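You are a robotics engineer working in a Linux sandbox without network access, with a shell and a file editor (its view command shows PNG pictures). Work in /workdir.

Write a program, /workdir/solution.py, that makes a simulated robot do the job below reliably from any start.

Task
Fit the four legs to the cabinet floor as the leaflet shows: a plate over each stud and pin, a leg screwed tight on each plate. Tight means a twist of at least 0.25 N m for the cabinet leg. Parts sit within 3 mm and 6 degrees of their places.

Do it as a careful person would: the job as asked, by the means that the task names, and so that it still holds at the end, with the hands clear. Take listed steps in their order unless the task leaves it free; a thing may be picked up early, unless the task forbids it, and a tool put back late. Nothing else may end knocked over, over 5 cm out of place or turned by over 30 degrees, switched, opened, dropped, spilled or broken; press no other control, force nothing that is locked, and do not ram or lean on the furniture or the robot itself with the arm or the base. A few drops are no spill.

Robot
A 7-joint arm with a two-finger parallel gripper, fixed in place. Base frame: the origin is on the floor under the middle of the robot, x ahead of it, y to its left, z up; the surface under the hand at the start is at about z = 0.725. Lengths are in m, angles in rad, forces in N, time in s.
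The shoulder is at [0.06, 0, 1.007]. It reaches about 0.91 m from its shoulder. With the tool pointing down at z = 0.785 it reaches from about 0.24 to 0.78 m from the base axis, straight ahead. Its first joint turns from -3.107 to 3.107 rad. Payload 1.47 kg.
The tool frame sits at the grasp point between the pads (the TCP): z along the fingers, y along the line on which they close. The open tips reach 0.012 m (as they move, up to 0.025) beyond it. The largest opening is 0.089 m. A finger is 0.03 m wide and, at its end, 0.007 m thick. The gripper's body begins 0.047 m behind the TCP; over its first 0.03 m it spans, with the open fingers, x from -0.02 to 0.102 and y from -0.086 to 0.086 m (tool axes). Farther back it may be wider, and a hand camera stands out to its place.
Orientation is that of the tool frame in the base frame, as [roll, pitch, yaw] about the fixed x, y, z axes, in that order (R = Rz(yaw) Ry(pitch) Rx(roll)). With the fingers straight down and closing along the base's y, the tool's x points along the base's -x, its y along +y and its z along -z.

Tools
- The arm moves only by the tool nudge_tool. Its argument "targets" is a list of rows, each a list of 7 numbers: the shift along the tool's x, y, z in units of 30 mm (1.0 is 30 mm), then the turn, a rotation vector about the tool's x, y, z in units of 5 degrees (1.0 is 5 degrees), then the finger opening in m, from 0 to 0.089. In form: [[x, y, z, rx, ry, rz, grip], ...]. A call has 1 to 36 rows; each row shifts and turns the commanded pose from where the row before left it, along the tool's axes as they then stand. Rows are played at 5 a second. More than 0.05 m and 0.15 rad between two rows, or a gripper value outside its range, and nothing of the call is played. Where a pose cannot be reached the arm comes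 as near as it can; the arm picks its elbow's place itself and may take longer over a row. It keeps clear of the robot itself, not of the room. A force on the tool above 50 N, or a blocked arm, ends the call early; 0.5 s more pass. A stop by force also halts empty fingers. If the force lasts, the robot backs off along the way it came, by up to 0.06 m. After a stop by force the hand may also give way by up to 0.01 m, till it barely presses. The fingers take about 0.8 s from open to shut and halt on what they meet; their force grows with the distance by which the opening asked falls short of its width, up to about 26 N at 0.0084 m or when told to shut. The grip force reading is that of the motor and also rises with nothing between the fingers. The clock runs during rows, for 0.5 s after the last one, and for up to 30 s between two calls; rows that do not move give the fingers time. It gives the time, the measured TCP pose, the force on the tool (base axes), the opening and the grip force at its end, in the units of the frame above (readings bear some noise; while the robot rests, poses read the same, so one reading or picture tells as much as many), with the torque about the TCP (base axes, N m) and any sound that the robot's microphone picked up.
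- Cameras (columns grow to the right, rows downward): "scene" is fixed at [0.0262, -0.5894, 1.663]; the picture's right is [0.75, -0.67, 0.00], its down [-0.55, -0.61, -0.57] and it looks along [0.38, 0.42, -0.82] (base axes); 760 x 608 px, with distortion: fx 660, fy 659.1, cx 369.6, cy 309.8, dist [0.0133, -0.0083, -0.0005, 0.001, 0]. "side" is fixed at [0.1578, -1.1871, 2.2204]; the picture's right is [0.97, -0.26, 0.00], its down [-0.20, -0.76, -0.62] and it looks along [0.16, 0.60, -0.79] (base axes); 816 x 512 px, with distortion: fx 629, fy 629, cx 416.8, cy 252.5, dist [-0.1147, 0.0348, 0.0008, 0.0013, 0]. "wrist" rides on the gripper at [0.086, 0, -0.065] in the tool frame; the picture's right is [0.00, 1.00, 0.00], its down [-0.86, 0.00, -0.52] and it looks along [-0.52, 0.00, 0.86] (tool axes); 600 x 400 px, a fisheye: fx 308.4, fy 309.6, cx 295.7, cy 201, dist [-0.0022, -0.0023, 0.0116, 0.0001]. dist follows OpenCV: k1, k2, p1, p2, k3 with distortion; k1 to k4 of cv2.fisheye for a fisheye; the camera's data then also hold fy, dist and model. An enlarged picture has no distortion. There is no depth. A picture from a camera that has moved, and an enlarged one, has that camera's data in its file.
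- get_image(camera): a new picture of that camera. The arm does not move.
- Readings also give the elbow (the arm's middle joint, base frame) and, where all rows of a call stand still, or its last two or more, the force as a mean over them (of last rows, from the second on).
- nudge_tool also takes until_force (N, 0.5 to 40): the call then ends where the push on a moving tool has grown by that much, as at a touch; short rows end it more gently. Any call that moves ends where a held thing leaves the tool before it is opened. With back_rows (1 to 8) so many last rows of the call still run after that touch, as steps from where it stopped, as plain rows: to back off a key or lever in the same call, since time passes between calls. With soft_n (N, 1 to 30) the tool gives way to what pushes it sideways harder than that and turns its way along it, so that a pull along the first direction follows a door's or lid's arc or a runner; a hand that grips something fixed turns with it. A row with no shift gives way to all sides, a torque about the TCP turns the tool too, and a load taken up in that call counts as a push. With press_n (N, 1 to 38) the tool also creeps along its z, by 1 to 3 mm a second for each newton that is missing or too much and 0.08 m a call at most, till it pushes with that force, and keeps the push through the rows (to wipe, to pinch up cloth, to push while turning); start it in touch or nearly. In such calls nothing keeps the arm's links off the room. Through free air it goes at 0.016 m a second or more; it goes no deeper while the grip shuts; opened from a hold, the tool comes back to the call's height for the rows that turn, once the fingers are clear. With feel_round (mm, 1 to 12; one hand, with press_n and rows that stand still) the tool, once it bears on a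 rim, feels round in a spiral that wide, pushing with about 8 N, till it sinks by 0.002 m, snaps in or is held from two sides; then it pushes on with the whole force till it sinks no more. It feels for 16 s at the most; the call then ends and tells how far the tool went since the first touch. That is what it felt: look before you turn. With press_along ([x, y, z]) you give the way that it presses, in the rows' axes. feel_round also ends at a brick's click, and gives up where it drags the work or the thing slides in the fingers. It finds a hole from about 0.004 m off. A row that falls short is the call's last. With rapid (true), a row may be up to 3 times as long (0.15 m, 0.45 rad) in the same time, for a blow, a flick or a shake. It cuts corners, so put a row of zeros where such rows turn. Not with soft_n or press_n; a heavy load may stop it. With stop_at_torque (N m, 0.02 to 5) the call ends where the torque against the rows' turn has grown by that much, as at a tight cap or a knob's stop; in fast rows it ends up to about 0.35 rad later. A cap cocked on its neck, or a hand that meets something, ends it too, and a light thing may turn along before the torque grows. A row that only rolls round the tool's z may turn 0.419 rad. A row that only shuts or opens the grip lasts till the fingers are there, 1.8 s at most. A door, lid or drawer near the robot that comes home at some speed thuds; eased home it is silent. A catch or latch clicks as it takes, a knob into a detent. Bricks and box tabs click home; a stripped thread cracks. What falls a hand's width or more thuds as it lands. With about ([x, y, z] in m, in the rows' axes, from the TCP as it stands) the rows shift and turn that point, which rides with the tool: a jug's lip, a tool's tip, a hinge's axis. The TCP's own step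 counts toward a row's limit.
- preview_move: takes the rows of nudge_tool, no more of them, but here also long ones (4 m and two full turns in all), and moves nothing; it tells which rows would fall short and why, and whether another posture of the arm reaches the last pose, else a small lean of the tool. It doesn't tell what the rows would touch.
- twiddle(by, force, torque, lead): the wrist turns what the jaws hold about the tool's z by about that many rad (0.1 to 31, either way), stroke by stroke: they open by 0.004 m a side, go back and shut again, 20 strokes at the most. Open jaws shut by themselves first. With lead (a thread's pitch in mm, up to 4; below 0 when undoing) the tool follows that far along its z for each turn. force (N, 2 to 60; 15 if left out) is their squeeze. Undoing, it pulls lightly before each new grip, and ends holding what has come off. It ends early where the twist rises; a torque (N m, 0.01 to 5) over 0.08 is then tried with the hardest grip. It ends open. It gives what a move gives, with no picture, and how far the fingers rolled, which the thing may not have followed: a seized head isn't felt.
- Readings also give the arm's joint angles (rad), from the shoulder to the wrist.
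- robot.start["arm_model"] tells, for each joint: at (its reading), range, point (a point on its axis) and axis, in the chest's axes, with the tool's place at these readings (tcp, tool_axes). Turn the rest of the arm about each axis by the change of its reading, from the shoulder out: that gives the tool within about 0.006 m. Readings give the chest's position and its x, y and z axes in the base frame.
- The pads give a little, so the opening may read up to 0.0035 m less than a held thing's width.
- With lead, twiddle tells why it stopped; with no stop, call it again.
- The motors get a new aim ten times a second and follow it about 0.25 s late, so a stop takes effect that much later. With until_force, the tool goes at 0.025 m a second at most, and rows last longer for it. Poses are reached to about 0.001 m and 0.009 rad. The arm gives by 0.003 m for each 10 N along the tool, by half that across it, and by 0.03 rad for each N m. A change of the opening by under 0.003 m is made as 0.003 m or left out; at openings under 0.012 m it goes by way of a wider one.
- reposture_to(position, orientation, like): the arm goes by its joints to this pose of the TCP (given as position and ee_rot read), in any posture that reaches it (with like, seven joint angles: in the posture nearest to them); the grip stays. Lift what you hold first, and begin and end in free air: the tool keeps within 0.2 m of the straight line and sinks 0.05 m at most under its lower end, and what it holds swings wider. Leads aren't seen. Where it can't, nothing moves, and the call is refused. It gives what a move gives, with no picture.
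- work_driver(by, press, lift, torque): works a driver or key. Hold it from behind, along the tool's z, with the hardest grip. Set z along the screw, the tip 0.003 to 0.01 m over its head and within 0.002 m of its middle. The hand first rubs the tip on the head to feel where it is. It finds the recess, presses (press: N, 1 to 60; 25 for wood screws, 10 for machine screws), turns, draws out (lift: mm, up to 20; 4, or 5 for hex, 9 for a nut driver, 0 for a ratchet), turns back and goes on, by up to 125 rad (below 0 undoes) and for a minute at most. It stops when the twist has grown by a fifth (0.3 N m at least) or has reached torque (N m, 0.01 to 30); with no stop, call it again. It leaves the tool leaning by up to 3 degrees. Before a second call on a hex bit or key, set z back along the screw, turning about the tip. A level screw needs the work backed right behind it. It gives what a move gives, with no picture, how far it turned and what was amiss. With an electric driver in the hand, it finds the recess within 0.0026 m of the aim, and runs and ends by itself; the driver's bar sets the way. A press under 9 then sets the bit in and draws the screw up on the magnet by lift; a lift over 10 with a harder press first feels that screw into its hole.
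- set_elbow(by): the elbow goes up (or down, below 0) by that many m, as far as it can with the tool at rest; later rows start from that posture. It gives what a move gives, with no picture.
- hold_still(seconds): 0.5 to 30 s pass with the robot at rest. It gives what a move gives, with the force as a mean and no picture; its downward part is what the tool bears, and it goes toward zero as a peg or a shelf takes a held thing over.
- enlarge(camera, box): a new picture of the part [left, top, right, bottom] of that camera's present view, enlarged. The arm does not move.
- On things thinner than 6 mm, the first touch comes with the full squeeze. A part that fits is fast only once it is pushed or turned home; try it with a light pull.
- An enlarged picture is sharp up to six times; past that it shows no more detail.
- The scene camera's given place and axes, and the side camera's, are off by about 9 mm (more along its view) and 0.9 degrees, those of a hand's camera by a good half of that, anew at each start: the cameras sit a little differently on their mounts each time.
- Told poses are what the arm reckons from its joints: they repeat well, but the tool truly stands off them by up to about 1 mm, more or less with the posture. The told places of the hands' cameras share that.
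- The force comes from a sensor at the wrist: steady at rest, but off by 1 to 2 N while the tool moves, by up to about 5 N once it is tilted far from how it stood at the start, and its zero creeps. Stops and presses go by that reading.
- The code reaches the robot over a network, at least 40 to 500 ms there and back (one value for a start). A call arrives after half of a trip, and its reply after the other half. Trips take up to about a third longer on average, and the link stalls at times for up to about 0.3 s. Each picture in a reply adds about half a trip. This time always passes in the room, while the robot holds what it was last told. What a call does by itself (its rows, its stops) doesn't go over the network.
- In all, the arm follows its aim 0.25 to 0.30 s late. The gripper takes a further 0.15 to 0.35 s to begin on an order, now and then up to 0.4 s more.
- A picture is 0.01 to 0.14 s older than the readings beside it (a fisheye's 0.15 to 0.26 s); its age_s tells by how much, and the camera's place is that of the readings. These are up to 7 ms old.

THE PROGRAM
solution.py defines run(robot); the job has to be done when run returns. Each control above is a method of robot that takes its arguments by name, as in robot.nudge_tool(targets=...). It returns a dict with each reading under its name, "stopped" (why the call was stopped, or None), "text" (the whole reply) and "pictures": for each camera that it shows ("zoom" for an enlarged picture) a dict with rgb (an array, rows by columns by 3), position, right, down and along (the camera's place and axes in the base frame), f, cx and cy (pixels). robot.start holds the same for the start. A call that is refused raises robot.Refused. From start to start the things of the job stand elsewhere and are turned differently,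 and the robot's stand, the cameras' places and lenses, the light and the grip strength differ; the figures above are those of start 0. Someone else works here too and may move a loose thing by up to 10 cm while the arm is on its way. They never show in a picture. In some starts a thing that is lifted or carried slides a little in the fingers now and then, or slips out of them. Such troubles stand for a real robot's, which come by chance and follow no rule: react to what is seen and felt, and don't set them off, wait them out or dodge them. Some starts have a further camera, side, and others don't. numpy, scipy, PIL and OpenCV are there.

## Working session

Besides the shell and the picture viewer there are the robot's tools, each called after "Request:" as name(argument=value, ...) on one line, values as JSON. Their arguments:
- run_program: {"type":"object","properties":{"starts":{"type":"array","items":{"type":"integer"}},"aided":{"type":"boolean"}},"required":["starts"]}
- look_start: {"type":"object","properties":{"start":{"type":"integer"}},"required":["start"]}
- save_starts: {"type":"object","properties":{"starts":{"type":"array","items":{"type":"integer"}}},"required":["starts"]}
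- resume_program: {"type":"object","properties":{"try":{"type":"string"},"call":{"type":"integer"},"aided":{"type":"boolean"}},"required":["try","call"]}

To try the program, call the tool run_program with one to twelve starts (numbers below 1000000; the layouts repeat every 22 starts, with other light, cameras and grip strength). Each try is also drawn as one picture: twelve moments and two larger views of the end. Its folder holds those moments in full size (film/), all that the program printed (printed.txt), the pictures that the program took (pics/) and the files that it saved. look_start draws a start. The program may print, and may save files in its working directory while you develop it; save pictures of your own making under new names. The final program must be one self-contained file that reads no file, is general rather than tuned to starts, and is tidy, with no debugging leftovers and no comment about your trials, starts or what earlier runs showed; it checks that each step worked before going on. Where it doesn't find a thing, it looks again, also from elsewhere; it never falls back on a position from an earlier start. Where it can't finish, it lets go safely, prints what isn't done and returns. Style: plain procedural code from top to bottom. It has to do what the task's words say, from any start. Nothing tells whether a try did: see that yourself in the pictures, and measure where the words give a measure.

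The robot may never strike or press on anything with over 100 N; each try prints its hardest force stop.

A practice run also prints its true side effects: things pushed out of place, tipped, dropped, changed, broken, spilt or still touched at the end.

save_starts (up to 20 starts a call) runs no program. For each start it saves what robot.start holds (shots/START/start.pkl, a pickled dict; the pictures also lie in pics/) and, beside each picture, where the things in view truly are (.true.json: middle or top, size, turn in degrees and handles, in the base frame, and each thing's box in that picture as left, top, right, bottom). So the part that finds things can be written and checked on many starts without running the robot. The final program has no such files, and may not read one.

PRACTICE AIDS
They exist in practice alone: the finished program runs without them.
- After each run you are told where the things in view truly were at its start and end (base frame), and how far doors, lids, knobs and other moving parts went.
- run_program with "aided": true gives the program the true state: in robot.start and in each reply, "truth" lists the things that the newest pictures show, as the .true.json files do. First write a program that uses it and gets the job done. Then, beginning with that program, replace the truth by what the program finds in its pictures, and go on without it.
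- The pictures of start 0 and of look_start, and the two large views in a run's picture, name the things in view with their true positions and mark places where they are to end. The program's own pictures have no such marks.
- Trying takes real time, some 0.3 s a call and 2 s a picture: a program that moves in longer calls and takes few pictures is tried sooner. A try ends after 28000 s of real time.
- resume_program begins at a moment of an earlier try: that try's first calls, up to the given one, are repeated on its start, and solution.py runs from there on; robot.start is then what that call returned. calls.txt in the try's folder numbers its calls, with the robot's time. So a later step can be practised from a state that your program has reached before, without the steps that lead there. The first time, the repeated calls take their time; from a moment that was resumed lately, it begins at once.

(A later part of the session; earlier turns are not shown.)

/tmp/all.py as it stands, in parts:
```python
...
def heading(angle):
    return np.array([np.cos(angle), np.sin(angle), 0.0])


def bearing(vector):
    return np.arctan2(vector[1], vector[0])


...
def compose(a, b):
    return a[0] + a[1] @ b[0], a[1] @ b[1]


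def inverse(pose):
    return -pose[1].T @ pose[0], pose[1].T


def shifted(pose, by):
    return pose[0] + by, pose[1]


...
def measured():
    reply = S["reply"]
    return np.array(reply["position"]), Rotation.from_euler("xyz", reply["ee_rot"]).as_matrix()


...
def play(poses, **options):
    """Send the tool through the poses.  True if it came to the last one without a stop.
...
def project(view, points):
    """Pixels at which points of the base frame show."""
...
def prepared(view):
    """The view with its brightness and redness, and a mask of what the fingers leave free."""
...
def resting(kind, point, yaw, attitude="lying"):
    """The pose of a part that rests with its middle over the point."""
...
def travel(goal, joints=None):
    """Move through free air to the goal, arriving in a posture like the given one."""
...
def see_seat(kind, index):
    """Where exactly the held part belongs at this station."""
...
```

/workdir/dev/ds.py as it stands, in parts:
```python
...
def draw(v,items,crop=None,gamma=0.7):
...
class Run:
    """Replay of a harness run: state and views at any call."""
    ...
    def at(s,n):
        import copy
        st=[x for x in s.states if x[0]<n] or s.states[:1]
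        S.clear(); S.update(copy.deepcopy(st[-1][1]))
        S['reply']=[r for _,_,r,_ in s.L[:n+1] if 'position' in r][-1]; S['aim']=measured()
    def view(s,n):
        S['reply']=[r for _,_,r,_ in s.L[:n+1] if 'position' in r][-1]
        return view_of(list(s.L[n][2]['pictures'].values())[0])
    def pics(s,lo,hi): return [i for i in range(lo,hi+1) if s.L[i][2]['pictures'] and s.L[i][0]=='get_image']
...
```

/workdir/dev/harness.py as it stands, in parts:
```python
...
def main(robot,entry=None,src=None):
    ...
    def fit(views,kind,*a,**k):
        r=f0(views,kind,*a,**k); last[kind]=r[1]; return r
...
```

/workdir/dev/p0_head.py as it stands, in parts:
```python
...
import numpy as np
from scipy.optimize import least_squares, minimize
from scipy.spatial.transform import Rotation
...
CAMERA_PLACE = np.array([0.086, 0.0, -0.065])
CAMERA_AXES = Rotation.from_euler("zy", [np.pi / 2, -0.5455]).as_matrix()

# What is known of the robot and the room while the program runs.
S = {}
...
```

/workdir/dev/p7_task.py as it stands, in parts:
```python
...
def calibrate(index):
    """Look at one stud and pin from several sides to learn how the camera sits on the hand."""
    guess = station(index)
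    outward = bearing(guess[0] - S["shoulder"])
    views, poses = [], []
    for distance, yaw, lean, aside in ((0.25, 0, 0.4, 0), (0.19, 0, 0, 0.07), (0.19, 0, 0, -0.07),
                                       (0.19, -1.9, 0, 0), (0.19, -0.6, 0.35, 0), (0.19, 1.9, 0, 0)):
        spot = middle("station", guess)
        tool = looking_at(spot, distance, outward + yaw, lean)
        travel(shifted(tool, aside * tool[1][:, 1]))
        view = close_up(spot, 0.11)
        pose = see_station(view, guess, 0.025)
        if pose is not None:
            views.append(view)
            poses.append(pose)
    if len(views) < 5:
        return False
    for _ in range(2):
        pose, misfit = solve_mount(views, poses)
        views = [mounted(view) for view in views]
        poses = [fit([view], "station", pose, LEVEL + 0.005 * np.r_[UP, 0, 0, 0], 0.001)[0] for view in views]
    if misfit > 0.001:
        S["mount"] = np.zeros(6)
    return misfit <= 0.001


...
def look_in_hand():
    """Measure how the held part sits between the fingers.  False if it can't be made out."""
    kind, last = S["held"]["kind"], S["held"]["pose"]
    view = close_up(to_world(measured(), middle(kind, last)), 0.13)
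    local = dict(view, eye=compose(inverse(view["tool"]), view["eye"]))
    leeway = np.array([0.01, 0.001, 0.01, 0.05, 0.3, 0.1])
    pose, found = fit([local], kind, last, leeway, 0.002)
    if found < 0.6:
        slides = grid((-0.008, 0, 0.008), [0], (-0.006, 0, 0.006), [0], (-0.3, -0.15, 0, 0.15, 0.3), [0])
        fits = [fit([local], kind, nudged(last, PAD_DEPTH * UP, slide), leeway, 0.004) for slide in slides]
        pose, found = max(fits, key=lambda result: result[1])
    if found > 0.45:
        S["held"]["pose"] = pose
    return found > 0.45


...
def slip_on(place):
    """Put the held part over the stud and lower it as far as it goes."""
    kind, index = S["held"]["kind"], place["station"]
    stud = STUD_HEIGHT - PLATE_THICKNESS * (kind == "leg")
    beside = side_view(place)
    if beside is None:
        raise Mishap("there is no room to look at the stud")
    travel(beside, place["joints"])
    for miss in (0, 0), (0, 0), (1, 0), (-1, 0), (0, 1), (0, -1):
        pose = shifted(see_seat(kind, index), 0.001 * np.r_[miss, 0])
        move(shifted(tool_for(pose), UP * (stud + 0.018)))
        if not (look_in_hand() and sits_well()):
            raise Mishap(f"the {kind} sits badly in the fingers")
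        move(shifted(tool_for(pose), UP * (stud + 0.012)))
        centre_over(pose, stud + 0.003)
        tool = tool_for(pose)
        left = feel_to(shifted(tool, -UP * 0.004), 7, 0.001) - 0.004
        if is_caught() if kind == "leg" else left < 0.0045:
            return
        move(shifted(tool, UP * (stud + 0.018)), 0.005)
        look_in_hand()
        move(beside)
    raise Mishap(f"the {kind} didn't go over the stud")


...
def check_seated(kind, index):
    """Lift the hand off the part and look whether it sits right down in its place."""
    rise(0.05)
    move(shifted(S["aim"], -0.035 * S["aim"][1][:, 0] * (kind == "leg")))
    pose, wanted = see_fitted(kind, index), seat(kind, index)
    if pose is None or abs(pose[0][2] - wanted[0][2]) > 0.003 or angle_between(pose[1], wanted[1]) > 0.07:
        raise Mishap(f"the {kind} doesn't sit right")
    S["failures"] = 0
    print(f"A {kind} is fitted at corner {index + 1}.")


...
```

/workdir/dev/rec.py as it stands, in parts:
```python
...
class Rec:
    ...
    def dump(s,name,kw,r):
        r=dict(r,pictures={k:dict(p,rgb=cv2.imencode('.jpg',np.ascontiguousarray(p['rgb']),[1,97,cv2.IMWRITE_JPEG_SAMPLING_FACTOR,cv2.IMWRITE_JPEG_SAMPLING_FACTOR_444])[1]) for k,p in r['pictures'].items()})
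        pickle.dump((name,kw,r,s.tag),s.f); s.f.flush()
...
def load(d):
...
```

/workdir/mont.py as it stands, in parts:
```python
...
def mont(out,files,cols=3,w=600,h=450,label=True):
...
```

```bash
cd /workdir; cat > dev/t_bias.py <<'E'
"""collect in-hand views with the pose reckoned at the grasp"""
from ds import *
import re,pickle
def nums(s): return [float(x) for x in re.findall(r'-?\d+\.?\d*(?:e-?\d+)?',s)]
out=[]
for d in sorted(glob.glob('/workdir/runs/008*')+glob.glob('/workdir/runs/010*')):
    R=Run(d); t='\n'.join(l for l in R.notes.split('\n') if l.startswith('['))
    for blk in t.split('next_move ')[1:]:
        if '-> station' not in blk.split('\n')[0] or 'look_in_hand True' not in blk: continue
        kind=blk.split()[0]
        m=re.search(r'\[(\d+) \d+s\] look_at_part (.*)',blk); n0=int(m.group(1)); R.at(n0)
        c=np.array(nums(m.group(2))[:6]); c[:3]/=1000
        pose=resting(kind,c[:3],bearing(c[3:]),'lying' if kind=='plate' else 'upright')
        n1=int(re.search(r'\[(\d+) \d+s\] > mount',blk).group(1))-1
        S['reply']=R.L[n1][2]; held=compose(inverse(measured()),pose)
        n2=int(re.search(r'\[(\d+) \d+s\] look_in_hand',blk).group(1)); v=R.view(n2)
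        n3=int(re.search(r'\[(\d+) \d+s\] see_seat',blk).group(1)); v3=R.view(n3)
        ok=re.findall(r'\[(\d+) \d+s\] (?:lower|feel_to) left ([\d.-]+)',blk.split('> mount')[1].split('PRINT')[0])
        ok=[int(a) for a,b in ok if (0<float(b)<6 if kind=='plate' or '008' in d else 8<float(b)<13) and (kind=='plate' or float(b)>2)]
        seats=re.findall(r'see_seat (.*)',blk)
        fin=None
        if len(ok) and len(seats)==1:
            S['reply']=R.L[ok[0]][2]; fin=(measured(),np.array(S['reply']['wrist_force']),np.array(nums(seats[0])[:3])/1000)
        small=lambda v:{k:(x if k!='rgb' else x) for k,x in v.items() if k not in('shade','tint','colour','likeness')}
        out.append(dict(run=d[-11:],n=n2,kind=kind,held=held,view=small(v),mount=S['mount'].copy(),fin=fin,opening=R.L[n1][2]['opening']))
pickle.dump(out,open('/tmp/inhand.pkl','wb')); print(len(out))
E
cat > dev/t_bias2.py <<'E'
from ds import *
D=pickle.load(open('/tmp/inhand.pkl','rb'))
def prep(e):
    S.update(mount=e['mount'],reply=dict(opening=e['opening'])); v=prepared(dict(e['view']))
    return dict(v,eye=compose(inverse(v['tool']),v['eye']))
def evaluate(kind,show=False):
    A=[];B=[]
    for e in D:
        if e['kind']!=kind: continue
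        v=prep(e); p,f=fit([v],kind,e['held'],np.array([0.01,0.001,0.01,0.05,0.3,0.1]),0.002)
        d=(p[0]-e['held'][0])*1000
        if np.abs(d).max()<4 and f>0.6: A.append(np.r_[d,f])
        if e['fin'] and f>0.6:
            tool,F,seat_=e['fin']; q=compose(tool,p)[0]-seat_-UP*0.006*(kind=='leg'); B.append(np.r_[q@tool[1]*1000,(F@tool[1])[:2]])
    A=np.array(A);B=np.array(B)
    print(kind,len(A),'fit-grasp',A.mean(0).round(2),'sd',A.std(0).round(2),'| at seat',len(B),B.mean(0).round(2),'sd',B.std(0).round(2))
    return A,B
if __name__=='__main__':
    for k in KINDS: evaluate(k)
    ims=[]
    for k in KINDS:
        e=[e for e in D if e['kind']==k][9]; v=prep(e); p,f=fit([v],k,e['held'],np.array([0.01,0.001,0.01,0.05,0.3,0.1]),0.002)
        ims.append(draw(v,[(k,p)],crop=25))
    mont('/workdir/view/a.png',ims,2,750,750)
E
cd dev; export OMP_NUM_THREADS=1 OPENBLAS_NUM_THREADS=1; python t_bias.py && python t_bias2.py
```

```text
Traceback (most recent call last):
  File "/workdir/dev/t_bias.py", line 17, in <module>
    n3=int(re.search(r'\[(\d+) \d+s\] see_seat',blk).group(1)); v3=R.view(n3)
           ^^^^^^^^^^^^^^^^^^^^^^^^^^^^^^^^^^^^^^^^^^^^^^^
AttributeError: 'NoneType' object has no attribute 'group'
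```

View /workdir/view/a.png

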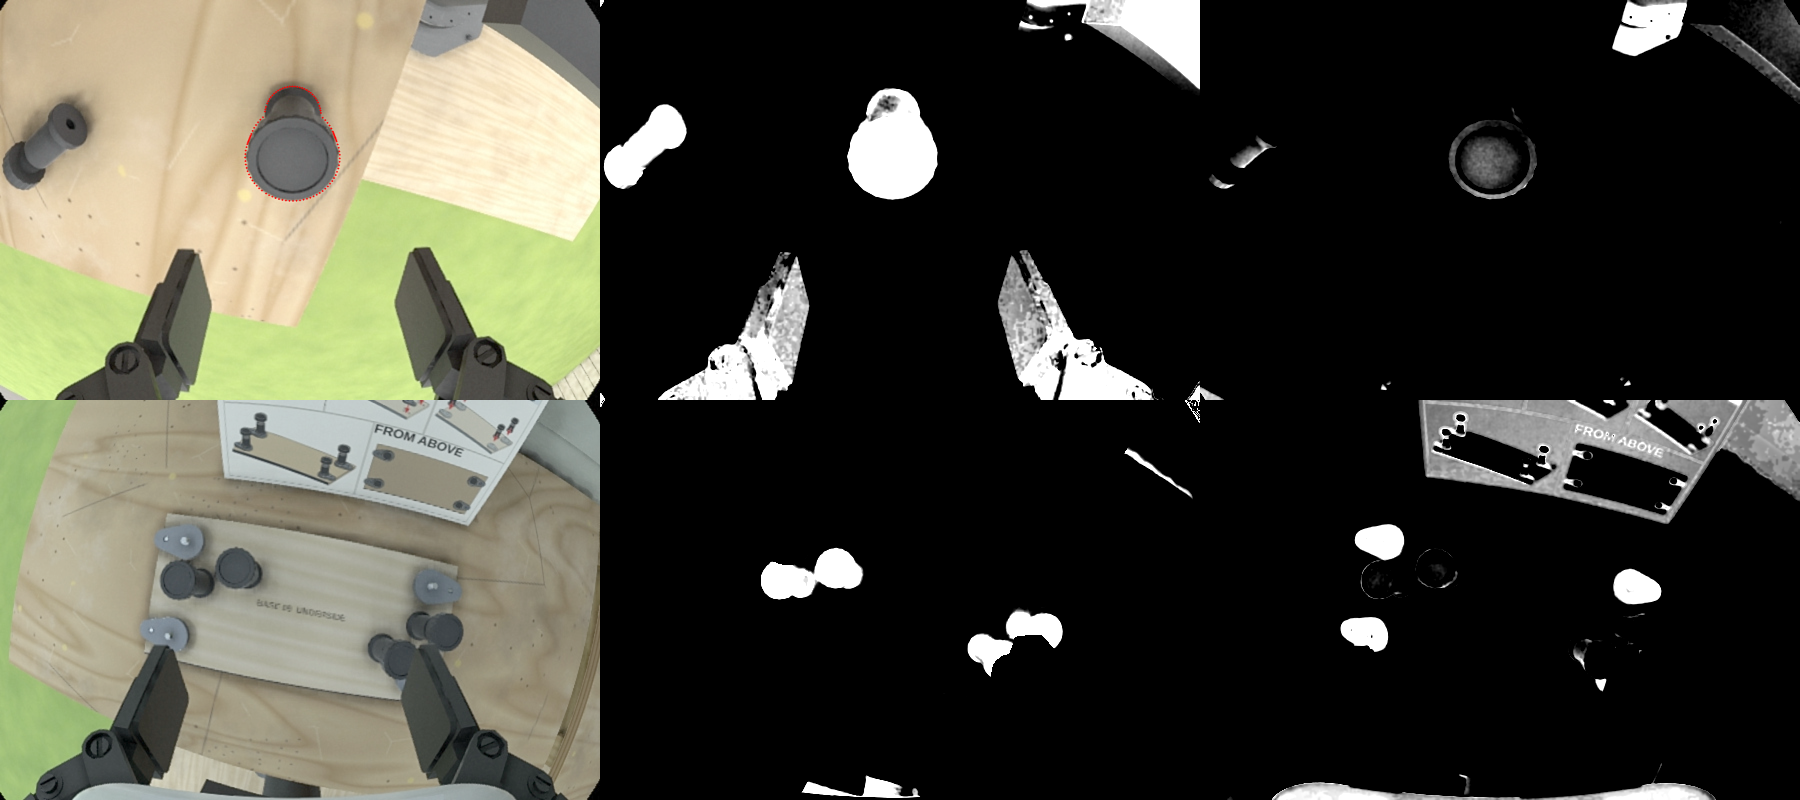

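```bash
cd /workdir/dev; sed -i "/n3=int/d; s/or 'look_in_hand True' not in blk: continue/or 'look_in_hand True' not in blk or 'see_seat' not in blk: continue/" t_bias.py; export OMP_NUM_THREADS=1 OPENBLAS_NUM_THREADS=1; python t_bias.py && python t_bias2.py
```

```text
159
plate 71 fit-grasp [-1.61 -0.05 -0.03  0.84] sd [0.74 0.62 1.07 0.03] | at seat 58 [-0.8   0.03  0.17 -0.8  -0.14] sd [0.47 0.38 0.72 0.99 0.98]
leg 80 fit-grasp [-1.05  0.28 -0.32  0.89] sd [0.81 0.41 1.07 0.06] | at seat 50 [-0.47  0.   -0.38 -0.71  0.06] sd [0.42 0.38 0.66 0.61 0.75]
```

View /workdir/view/a.png

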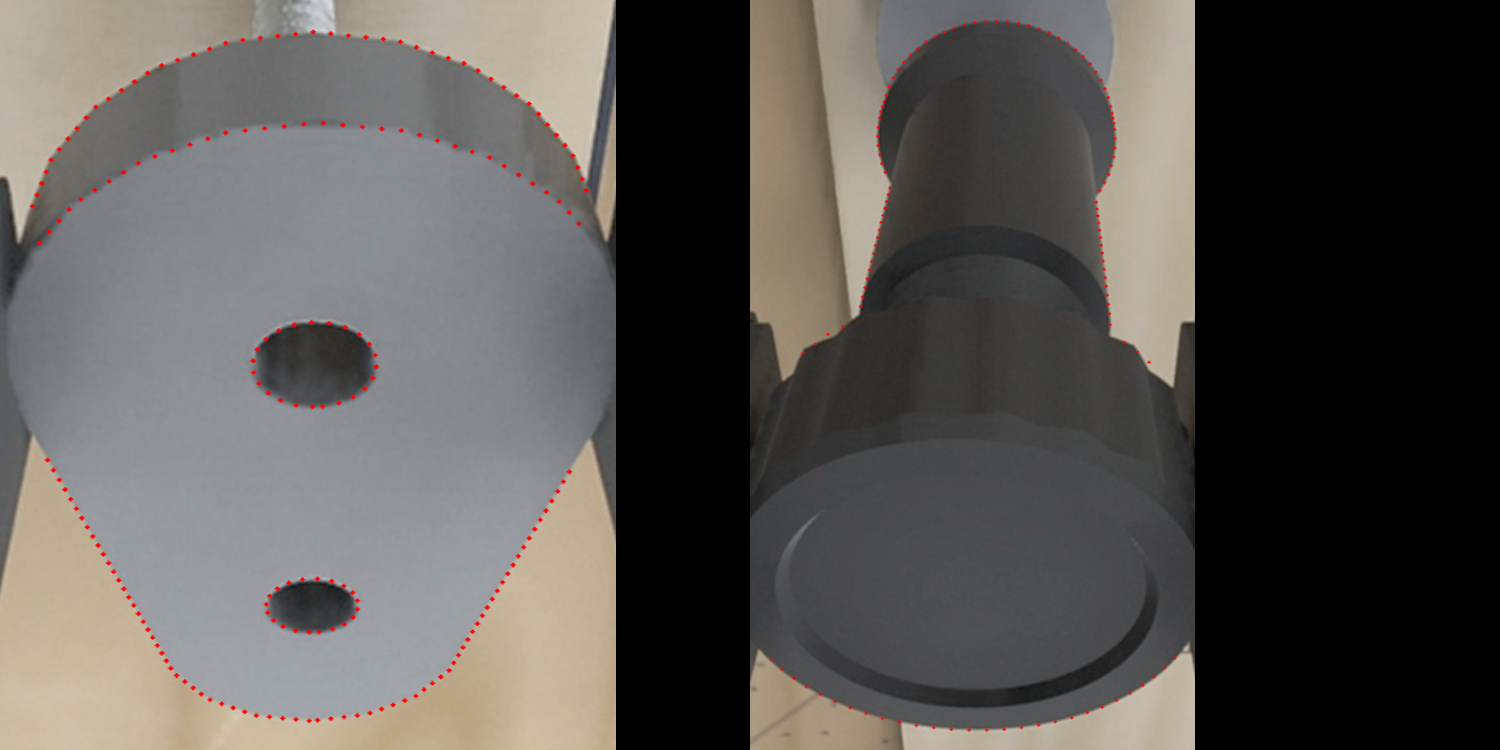

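```bash
cd /workdir; cat > dev/ed.py <<'E'
def sub(f,a,b):
    f='/workdir/dev/'+[x for x in __import__('os').listdir('/workdir/dev') if x.startswith(f) and x.endswith('.py')][0]
    s=open(f).read(); assert s.count(a)==1,(f,a,s.count(a)); open(f,'w').write(s.replace(a,b))
E
cd dev; python - <<'E'
from ed import sub
sub('p0',"from scipy.optimize import least_squares, minimize","from scipy.optimize import least_squares")
sub('p0','''CAMERA_AXES = Rotation.from_euler("zy", [np.pi / 2, -0.5455]).as_matrix()
''','''CAMERA_AXES = Rotation.from_euler("zy", [np.pi / 2, -0.5455]).as_matrix()
HELD_SIGHT_OFFSET = np.array([0.001, 0.0, 0.0])
''')
sub('p7','''    pose, found = fit([local], kind, last, leeway, 0.002)
''','''    last = shifted(last, -HELD_SIGHT_OFFSET)
    pose, found = fit([local], kind, last, leeway, 0.002)
''')
sub('p7','''        S["held"]["pose"] = pose
''','''        S["held"]["pose"] = shifted(pose, HELD_SIGHT_OFFSET)
''')
sub('p7','''    for miss in (0, 0), (0, 0), (1, 0), (-1, 0), (0, 1), (0, -1):
        pose = shifted(see_seat(kind, index), 0.001 * np.r_[miss, 0])
''','''    for aside in [0 * X] + [0.0014 * heading(np.radians(angle)) for angle in (180, 0, 120, 300, 240, 60)]:
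        pose = shifted(see_seat(kind, index), beside[1] @ aside * (1, 1, 0))
''')
sub('p7','''abs(pose[0][2] - wanted[0][2]) > 0.003''','''pose[0][2] > wanted[0][2] + 0.0025''')
sub('p7','''    if misfit > 0.001:
        S["mount"] = np.zeros(6)
    return misfit <= 0.001
''','''    if misfit > 0.0016:
        S["mount"] = np.zeros(6)
    return S["mount"].any()
''')
s=open('harness.py').read()
s+='''

def drops(chance=0.45,most=5):
    """entry that lets go of the carried part now and then, to practise the recovery"""
    def entry(g,robot):
        S=g['S']; rng=np.random.default_rng(int(abs(robot.start['position'][0]*1e4+robot.start['position'][1]*1e5))+SEED); count={'plate':0,'leg':0}; travel=g['travel']; play=g['play']; inside=[False]
        def travel2(goal,joints=None):
            inside[0]=robot.tag=='mount' and bool(S['held']) and count[S['held']['kind']]<most/2 and rng.random()<chance
            try: travel(goal,joints)
            finally: inside[0]=False
        def play2(poses,**k):
            if not inside[0]: return play(poses,**k)
            inside[0]=False; kind=S['held']['kind']; count[kind]+=1
            near=[i for i,p in enumerate(poses) if (np.abs(g['to_local'](S['panel'],p[0])[:2])<g['PANEL'][:2]/2+0.025).all()] or [len(poses)-1]
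            i=near[0] if rng.random()<0.4 else rng.choice(near); play(poses[:i+1])
            if i==len(poses)-1 or rng.random()<0.5: g['move'](g['shifted'](S['aim'],np.r_[rng.uniform(-0.015,0.015,2),0]+(0.05*S['aim'][1][:,0] if i==len(poses)-1 else 0)))
            S['held']=None; g['set_grip'](0.08); S['grip']=0; play([S['aim']]*3)
            raise g['Mishap'](f'practice drop of a {kind}')
        g['travel']=travel2; g['play']=play2
        g['run'](robot)
    return entry
SEED=0
'''
open('harness.py','w').write(s)
E
cd ..; cat > solution.py <<'E'
import sys; sys.path.insert(0,'/workdir/dev')
import harness
def run(robot): harness.main(robot,harness.drops(0.6,6))
E
```

```text
(no output)
```

Request:
run_program(starts=[13,14,15,16,17,18], aided=true)

```text
start 13: the program ran to its end; ended at 1756 s after 607 calls; force stops 0; side effects: none; picture: runs/011_start13/film.png
truly, at the start (base frame, m): cabinet floor panel middle [0.497, 0.088, 0.747], turned 94.0 degrees; leg plate middle [0.586, 0.405, 0.731], turned -61.0 degrees; leg plate middle [0.436, 0.569, 0.731], turned -23.0 degrees; leg plate middle [0.339, -0.242, 0.731], turned 12.0 degrees; leg plate middle [0.52, -0.252, 0.731], turned 25.0 degrees; cabinet leg middle [0.619, 0.603, 0.749], turned 146.0 degrees; cabinet leg middle [0.393, -0.405, 0.749], turned 131.0 degrees; cabinet leg middle [0.692, -0.303, 0.749], turned -117.0 degrees; cabinet leg middle [0.368, 0.466, 0.749], turned -16.0 degrees; leaflet middle [0.776, 0.021, 0.858], turned -95.0 degrees
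truly, at the end (base frame, m): cabinet floor panel middle [0.496, 0.086, 0.747], turned 94.0 degrees; leg plate middle [0.553, 0.296, 0.749], turned 94.0 degrees; leg plate middle [0.41, 0.286, 0.749], turned 94.0 degrees; leg plate middle [0.439, -0.123, 0.749], turned -86.0 degrees; leg plate middle [0.583, -0.114, 0.749], turned -86.0 degrees; cabinet leg middle [0.553, 0.356, 0.766], turned -161.0 degrees; cabinet leg middle [0.438, -0.108, 0.805], turned 155.0 degrees; cabinet leg middle [0.582, -0.098, 0.805], turned -108.0 degrees; cabinet leg middle [0.411, 0.271, 0.805], turned -21.0 degrees
[53] Trouble: practice drop of a plate.
[76] Trouble: practice drop of a plate.
[100] Trouble: the plate met something above the table.
[140] Trouble: the fingers missed the plate.
[195] Trouble: practice drop of a plate.
[224] Trouble: the plate met something above the table.
[434] Trouble: practice drop of a leg.
[448] Trouble: a leg isn't where it was.
[462] Trouble: a leg isn't where it was.
[476] Trouble: a leg isn't where it was.
[490] Trouble: a leg isn't where it was.
[504] Trouble: a leg isn't where it was.
[518] Trouble: a leg isn't where it was.
[533] Trouble: a leg isn't where it was.
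[547] Trouble: a leg isn't where it was.
[562] Trouble: a leg isn't where it was.
[576] Trouble: a leg isn't where it was.
[591] Trouble: a leg isn't where it was.
[605] Trouble: a leg isn't where it was.
[607] Not done: corner 2 has no leg.

start 14: the program ran to its end; ended at 954 s after 470 calls; force stops 0; side effects: none; picture: runs/011_start14/film.png
truly, at the start (base frame, m): cabinet floor panel middle [0.472, 0.034, 0.747], turned -97.0 degrees; leg plate middle [0.535, 0.533, 0.731], turned -97.0 degrees; leg plate middle [0.654, 0.36, 0.731], turned 6.0 degrees; leg plate middle [0.367, -0.3, 0.731], turned 169.0 degrees; leg plate middle [0.599, -0.315, 0.731], turned -148.0 degrees; cabinet leg middle [0.388, 0.369, 0.749], turned 1.0 degrees; cabinet leg middle [0.474, -0.454, 0.749], turned 85.0 degrees; cabinet leg middle [0.736, -0.383, 0.749], turned 141.0 degrees; cabinet leg middle [0.427, 0.471, 0.749], turned -66.0 degrees
truly, at the end (base frame, m): cabinet floor panel middle [0.472, 0.034, 0.747], turned -97.0 degrees; leg plate middle [0.569, 0.228, 0.749], turned 83.0 degrees; leg plate middle [0.433, 0.302, 0.747], turned 88.0 degrees; leg plate middle [0.375, -0.161, 0.749], turned -98.0 degrees; leg plate middle [0.518, -0.179, 0.749], turned -97.0 degrees; cabinet leg middle [0.469, 0.067, 0.766], turned -171.0 degrees; cabinet leg middle [0.474, -0.454, 0.749], turned 85.0 degrees; cabinet leg middle [0.736, -0.383, 0.749], turned 141.0 degrees; cabinet leg middle [0.427, 0.471, 0.749], turned -66.0 degrees
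[116] Trouble: practice drop of a plate.
[179] Trouble: no plate can be seen and taken.
[227] Trouble: practice drop of a plate.
[245] Trouble: a plate isn't where it was.
[266] Trouble: a plate isn't where it was.
[299] Trouble: a plate isn't where it was.
[331] Trouble: a plate isn't where it was.
[344] Trouble: a plate isn't where it was.
[365] Trouble: a plate isn't where it was.
[387] Trouble: a plate isn't where it was.
[401] Trouble: a plate isn't where it was.
[425] Trouble: the plate met something above the table.
[454] Trouble: practice drop of a plate.
[468] Trouble: no plate can be seen and taken.
[470] Not done: corner 1 has no plate; corner 1 has no leg; corner 2 has no leg; corner 3 has no leg; corner 4 has no leg.

start 15: the program ran to its end; ended at 2339 s after 823 calls; force stops 0; side effects: legs leg3 on the floor; picture: runs/011_start15/film.png
truly, at the start (base frame, m): cabinet floor panel middle [0.471, 0.205, 0.747], turned -88.0 degrees; leg plate middle [0.612, 0.591, 0.731], turned 144.0 degrees; leg plate middle [0.313, 0.526, 0.731], turned -67.0 degrees; leg plate middle [0.435, -0.084, 0.731], turned -179.0 degrees; leg plate middle [0.687, -0.217, 0.731], turned 60.0 degrees; cabinet leg middle [0.483, 0.688, 0.749], turned -165.0 degrees; cabinet leg middle [0.51, -0.219, 0.749], turned 56.0 degrees; cabinet leg middle [0.606, -0.109, 0.749], turned -10.0 degrees; cabinet leg middle [0.48, 0.535, 0.749], turned 20.0 degrees
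truly, at the end (base frame, m): cabinet floor panel middle [0.471, 0.205, 0.747], turned -88.0 degrees; leg plate middle [0.537, 0.413, 0.749], turned 92.0 degrees; leg plate middle [0.393, 0.409, 0.749], turned 91.0 degrees; leg plate middle [0.405, -0.002, 0.749], turned -88.0 degrees; leg plate middle [0.549, 0.002, 0.749], turned -88.0 degrees; cabinet leg middle [0.393, 0.393, 0.805], turned 130.0 degrees; cabinet leg middle [0.548, 0.017, 0.805], turned -125.0 degrees; cabinet leg middle [0.404, 0.013, 0.805], turned -159.0 degrees; cabinet leg middle [0.44, 1.438, 0.024], turned -38.0 degrees; long rail middle [0.555, -0.76, 0.734], turned 2.0 degrees
[26] Trouble: the fingers met something.
[41] Trouble: the fingers met something.
[172] Trouble: practice drop of a leg.
[212] Trouble: practice drop of a leg.
[270] Trouble: practice drop of a leg.
[458] Trouble: no leg can be seen and taken.
[489] Trouble: no leg can be seen and taken.
[519] Trouble: no leg can be seen and taken.
[549] Trouble: no leg can be seen and taken.
[579] Trouble: no leg can be seen and taken.
[609] Trouble: no leg can be seen and taken.
[639] Trouble: no leg can be seen and taken.
[669] Trouble: no leg can be seen and taken.
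[700] Trouble: no leg can be seen and taken.
[730] Trouble: no leg can be seen and taken.
[760] Trouble: no leg can be seen and taken.
[791] Trouble: no leg can be seen and taken.
[821] Trouble: no leg can be seen and taken.
[823] Not done: corner 2 has no leg.

start 16: the program ran to its end; ended at 1004 s after 467 calls; force stops 0; side effects: none; picture: runs/011_start16/film.png
truly, at the start (base frame, m): cabinet floor panel middle [0.48, -0.09, 0.747], turned -90.0 degrees; leg plate middle [0.752, 0.222, 0.731], turned -45.0 degrees; leg plate middle [0.355, 0.241, 0.731], turned -165.0 degrees; leg plate middle [0.301, -0.457, 0.731], turned 105.0 degrees; leg plate middle [0.514, -0.402, 0.731], turned 131.0 degrees; cabinet leg middle [0.515, 0.2, 0.749], turned 164.0 degrees; cabinet leg middle [0.424, -0.575, 0.749], turned 40.0 degrees; cabinet leg middle [0.576, -0.572, 0.749], turned -72.0 degrees; cabinet leg middle [0.7, 0.362, 0.749], turned 107.0 degrees; leaflet middle [0.785, -0.097, 0.858], turned -82.0 degrees
truly, at the end (base frame, m): cabinet floor panel middle [0.48, -0.09, 0.747], turned -90.0 degrees; leg plate middle [0.552, 0.116, 0.749], turned 90.0 degrees; leg plate middle [0.397, 0.183, 0.741], turned 121.0 degrees; leg plate middle [0.408, -0.295, 0.749], turned -90.0 degrees; leg plate middle [0.552, -0.295, 0.749], turned -90.0 degrees; cabinet leg middle [0.516, 0.211, 0.748], turned 82.0 degrees; cabinet leg middle [0.424, -0.575, 0.749], turned 40.0 degrees; cabinet leg middle [0.576, -0.572, 0.749], turned -72.0 degrees; cabinet leg middle [0.7, 0.362, 0.749], turned 107.0 degrees
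[58] Trouble: practice drop of a plate.
[71] Trouble: a plate isn't where it was.
[84] Trouble: a plate isn't where it was.
[105] Trouble: practice drop of a plate.
[139] Trouble: a plate isn't where it was.
[152] Trouble: a plate isn't where it was.
[165] Trouble: a plate isn't where it was.
[200] Trouble: practice drop of a plate.
[251] Trouble: a plate isn't where it was.
[265] Trouble: a plate isn't where it was.
[277] Trouble: a plate isn't where it was.
[291] Trouble: a plate isn't where it was.
[305] Trouble: a plate isn't where it was.
[317] Trouble: a plate isn't where it was.
[349] Trouble: a plate isn't where it was.
[363] Trouble: a plate isn't where it was.
[376] Trouble: a plate isn't where it was.
[389] Trouble: a plate isn't where it was.
[420] Trouble: a plate isn't where it was.
[433] Trouble: a plate isn't where it was.
[465] Trouble: a plate isn't where it was.
[467] Not done: corner 1 has no plate; corner 1 has no leg; corner 2 has no leg; corner 3 has no leg; corner 4 has no leg.

start 17: the program ran to its end; ended at 1727 s after 700 calls; force stops 0; side effects: none; picture: runs/011_start17/film.png
truly, at the start (base frame, m): cabinet floor panel middle [0.548, 0.025, 0.747], turned -86.0 degrees; leg plate middle [0.55, 0.322, 0.731], turned -169.0 degrees; leg plate middle [0.416, 0.333, 0.731], turned 162.0 degrees; leg plate middle [0.868, -0.146, 0.731], turned 2.0 degrees; leg plate middle [0.528, -0.436, 0.731], turned 39.0 degrees; cabinet leg middle [0.46, 0.503, 0.749], turned -42.0 degrees; cabinet leg middle [0.758, -0.418, 0.749], turned -143.0 degrees; cabinet leg middle [0.641, -0.286, 0.749], turned -29.0 degrees; cabinet leg middle [0.596, 0.471, 0.749], turned -30.0 degrees
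truly, at the end (base frame, m): cabinet floor panel middle [0.548, 0.025, 0.747], turned -86.0 degrees; leg plate middle [0.606, 0.234, 0.749], turned 94.0 degrees; leg plate middle [0.463, 0.226, 0.749], turned 94.0 degrees; leg plate middle [0.682, -0.048, 0.744], turned 136.0 degrees; leg plate middle [0.49, -0.184, 0.749], turned -86.0 degrees; cabinet leg middle [0.46, 0.503, 0.749], turned -42.0 degrees; cabinet leg middle [0.758, -0.418, 0.749], turned -143.0 degrees; cabinet leg middle [0.641, -0.286, 0.749], turned -29.0 degrees; cabinet leg middle [0.596, 0.471, 0.749], turned -30.0 degrees
[29] Trouble: the fingers missed the plate.
[51] Trouble: practice drop of a plate.
[65] Trouble: a plate isn't where it was.
[86] Trouble: practice drop of a plate.
[101] Trouble: a plate isn't where it was.
[123] Trouble: the plate met something above the table.
[164] Trouble: practice drop of a plate.
[216] Trouble: a plate isn't where it was.
[257] Trouble: the plate met something above the table.
[337] Trouble: no plate can be seen and taken.
[367] Trouble: no plate can be seen and taken.
[397] Trouble: no plate can be seen and taken.
[426] Trouble: no plate can be seen and taken.
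[455] Trouble: no plate can be seen and taken.
[486] Trouble: no plate can be seen and taken.
[515] Trouble: no plate can be seen and taken.
[546] Trouble: no plate can be seen and taken.
[576] Trouble: no plate can be seen and taken.
[607] Trouble: no plate can be seen and taken.
[638] Trouble: no plate can be seen and taken.
[667] Trouble: no plate can be seen and taken.
[698] Trouble: no plate can be seen and taken.
[700] Not done: corner 3 has no plate; corner 1 has no leg; corner 2 has no leg; corner 3 has no leg; corner 4 has no leg.

start 18: the program ran to its end; ended at 1304 s after 533 calls; force stops 0; side effects: none; picture: runs/011_start18/film.png
truly, at the start (base frame, m): cabinet floor panel middle [0.516, 0.122, 0.747], turned -89.0 degrees; leg plate middle [0.716, 0.462, 0.731], turned -10.0 degrees; leg plate middle [0.555, 0.431, 0.731], turned 82.0 degrees; leg plate middle [0.351, -0.234, 0.731], turned 46.0 degrees; leg plate middle [0.739, -0.183, 0.731], turned -67.0 degrees; cabinet leg middle [0.425, 0.536, 0.749], turned 84.0 degrees; cabinet leg middle [0.474, -0.388, 0.749], turned -10.0 degrees; cabinet leg middle [0.467, -0.243, 0.749], turned -50.0 degrees; cabinet leg middle [0.56, 0.612, 0.749], turned 76.0 degrees
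truly, at the end (base frame, m): cabinet floor panel middle [0.516, 0.122, 0.747], turned -89.0 degrees; leg plate middle [0.442, 0.327, 0.749], turned 91.0 degrees; leg plate middle [0.578, 0.392, 0.745], turned 86.0 degrees; leg plate middle [0.446, -0.085, 0.749], turned -90.0 degrees; leg plate middle [0.59, -0.083, 0.749], turned -89.0 degrees; cabinet leg middle [0.553, 0.142, 0.766], turned -38.0 degrees; cabinet leg middle [0.474, -0.388, 0.749], turned -10.0 degrees; cabinet leg middle [0.467, -0.243, 0.749], turned -50.0 degrees; cabinet leg middle [0.56, 0.612, 0.749], turned 76.0 degrees
[34] Trouble: practice drop of a plate.
[132] Trouble: practice drop of a plate.
[157] Trouble: practice drop of a plate.
[207] Trouble: no plate can be seen and taken.
[239] Trouble: no plate can be seen and taken.
[269] Trouble: no plate can be seen and taken.
[299] Trouble: no plate can be seen and taken.
[330] Trouble: no plate can be seen and taken.
[359] Trouble: no plate can be seen and taken.
[389] Trouble: no plate can be seen and taken.
[418] Trouble: no plate can be seen and taken.
[448] Trouble: no plate can be seen and taken.
[459] Trouble: no plate can be seen and taken.
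[470] Trouble: no plate can be seen and taken.
[501] Trouble: no plate can be seen and taken.
[531] Trouble: no plate can be seen and taken.
[533] Not done: corner 2 has no plate; corner 1 has no leg; corner 2 has no leg; corner 3 has no leg; corner 4 has no leg.
```

```bash
cd /workdir; cat > /tmp/h1.py <<'E'
import sys; sys.path.insert(0,'/workdir/dev')
from ds import *
ims=[]
for s,ns in [(13,[448,462]),(14,[245,266,387]),(16,[71,139,251,465]),(17,[65,101,216,367]),(18,[207,239]),(15,[26])]:
    R=Run(f'011_start{s}')
    for n in ns:
        R.at(n); P=R.pics(n-14,n); best=None
        for i in P:
            v=R.view(i); 
            for t in R.L[i][2].get('truth',[]):
                if t['name'] in('leg plate','cabinet leg') and (t['tilt'] if t['name']=='leg plate' else min(abs(t['tilt']-90),t['tilt']))>4 or (s==15 and t['name']=='leg plate'):
                    c=np.array(t['centre']); px=project(v,c); d=np.linalg.norm(c-v['eye'][0])
                    if 40<px[0]<560 and 30<px[1]<370 and (best is None or d<best[0]): best=(d,i,v,px,t)
        if not best: print(s,n,'none'); continue
        d,i,v,px,t=best; print(s,n,i,{k:t[k] for k in('name','centre','yaw','tilt')})
        h=int(0.11/d*308); im=cv2.getRectSubPix(v['rgb'],(2*h,2*h),tuple(map(float,px)))[...,::-1]; im=cv2.resize((255*(im/255)**0.7).astype(np.uint8),(380,380),interpolation=cv2.INTER_CUBIC)
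        cv2.putText(im,f'{s}:{i}',(5,25),0,0.8,(0,255,255),2); ims.append(im)
mont('/workdir/view/a.png',ims,4,380,380)
E
export OMP_NUM_THREADS=1 OPENBLAS_NUM_THREADS=1; python /tmp/h1.py; grep -h -B4 "slipped" runs/008*/notes.txt runs/010*/notes.txt | grep -E "left the tool|slipped|> " | sed -E 's/ F=.*stopped/ stopped/; s/: the held.*//' | cut -c1-130
```

```text
13 448 448 {'name': 'cabinet leg', 'centre': [0.553, 0.356, 0.766], 'yaw': -161.0, 'tilt': 111}
13 462 448 {'name': 'cabinet leg', 'centre': [0.553, 0.356, 0.766], 'yaw': -161.0, 'tilt': 111}
14 245 245 {'name': 'leg plate', 'centre': [0.405, 0.317, 0.741], 'yaw': 53.0, 'tilt': 15}
14 266 266 {'name': 'leg plate', 'centre': [0.405, 0.317, 0.741], 'yaw': 53.0, 'tilt': 15}
14 387 387 {'name': 'leg plate', 'centre': [0.405, 0.317, 0.741], 'yaw': 53.0, 'tilt': 15}
16 71 71 {'name': 'leg plate', 'centre': [0.397, 0.183, 0.741], 'yaw': 121.0, 'tilt': 15}
16 139 139 {'name': 'leg plate', 'centre': [0.397, 0.183, 0.741], 'yaw': 121.0, 'tilt': 15}
16 251 251 {'name': 'leg plate', 'centre': [0.397, 0.183, 0.741], 'yaw': 121.0, 'tilt': 15}
16 465 465 {'name': 'leg plate', 'centre': [0.397, 0.183, 0.741], 'yaw': 121.0, 'tilt': 15}
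17 65 65 {'name': 'leg plate', 'centre': [0.452, 0.296, 0.74], 'yaw': 111.0, 'tilt': 13}
17 101 101 {'name': 'leg plate', 'centre': [0.452, 0.296, 0.74], 'yaw': 111.0, 'tilt': 13}
17 216 216 {'name': 'leg plate', 'centre': [0.607, 0.302, 0.741], 'yaw': 111.0, 'tilt': 14}
17 367 353 {'name': 'leg plate', 'centre': [0.682, -0.048, 0.744], 'yaw': 136.0, 'tilt': 21}
18 207 194 {'name': 'leg plate', 'centre': [0.578, 0.392, 0.745], 'yaw': 86.0, 'tilt': 23}
18 239 231 {'name': 'leg plate', 'centre': [0.578, 0.392, 0.745], 'yaw': 86.0, 'tilt': 23}
15 26 23 {'name': 'leg plate', 'centre': [0.435, -0.084, 0.731], 'yaw': -179.0, 'tilt': 0}
[30 118s] > mount
  #31 nudge_t target=10 t=79.5 p=[0.3686, -0.3261, 0.8128] stopped in row 4
[31 121s] PRINT a plate slipped out of the fingers; looking again
  #54 nudge_t target=3 t=114.8 p=[0.6255, -0.4051, 0.8078] stopped in row 3
[54 165s] PRINT a plate slipped out of the fingers; looking again
[209 704s] > set_down
  #210 nudge_t target=14 t=531.7 p=[0.5714, 0.3273, 0.8651] stopped in row 11
[210 707s] PRINT a leg slipped out of the fingers; looking again
[182 484s] > mount
  #183 nudge_t target=36 t=336.6 p=[0.5776, -0.3571, 0.8102] stopped in row 8
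[183 487s] PRINT a plate slipped out of the fingers; looking again
[437 1696s] > set_down
  #438 nudge_t target=32 t=1201.0 p=[0.3714, -0.4674, 0.8181] stopped in row 1
[438 1697s] PRINT a leg slipped out of the fingers; looking again
[85 241s] > mount
  #86 nudge_t target=36 t=167.0 p=[0.675, 0.1889, 0.8122] stopped in row 27
[86 250s] PRINT a plate slipped out of the fingers; looking again
  #280 nudge_t target=3 t=990.5 p=[0.5799, 0.3851, 0.8791] stopped in row 3
[280 1327s] PRINT a leg slipped out of the fingers; looking again
  #75 nudge_t target=3 t=164.2 p=[0.3373, 0.4368, 0.8095] stopped in row 3
[75 237s] PRINT Trouble: a plate slipped out of the fingers.
  #29 nudge_t target=2 t=71.4 p=[0.3818, -0.3418, 0.8098] stopped in row 2
[29 117s] PRINT Trouble: a plate slipped out of the fingers.
  #48 nudge_t target=3 t=110.9 p=[0.3757, -0.3581, 0.8101] stopped in row 3
[48 175s] PRINT Trouble: a plate slipped out of the fingers.
  #273 nudge_t target=3 t=788.9 p=[0.4555, -0.4173, 0.8187] stopped in row 3
[273 1324s] PRINT Trouble: a leg slipped out of the fingers.
```

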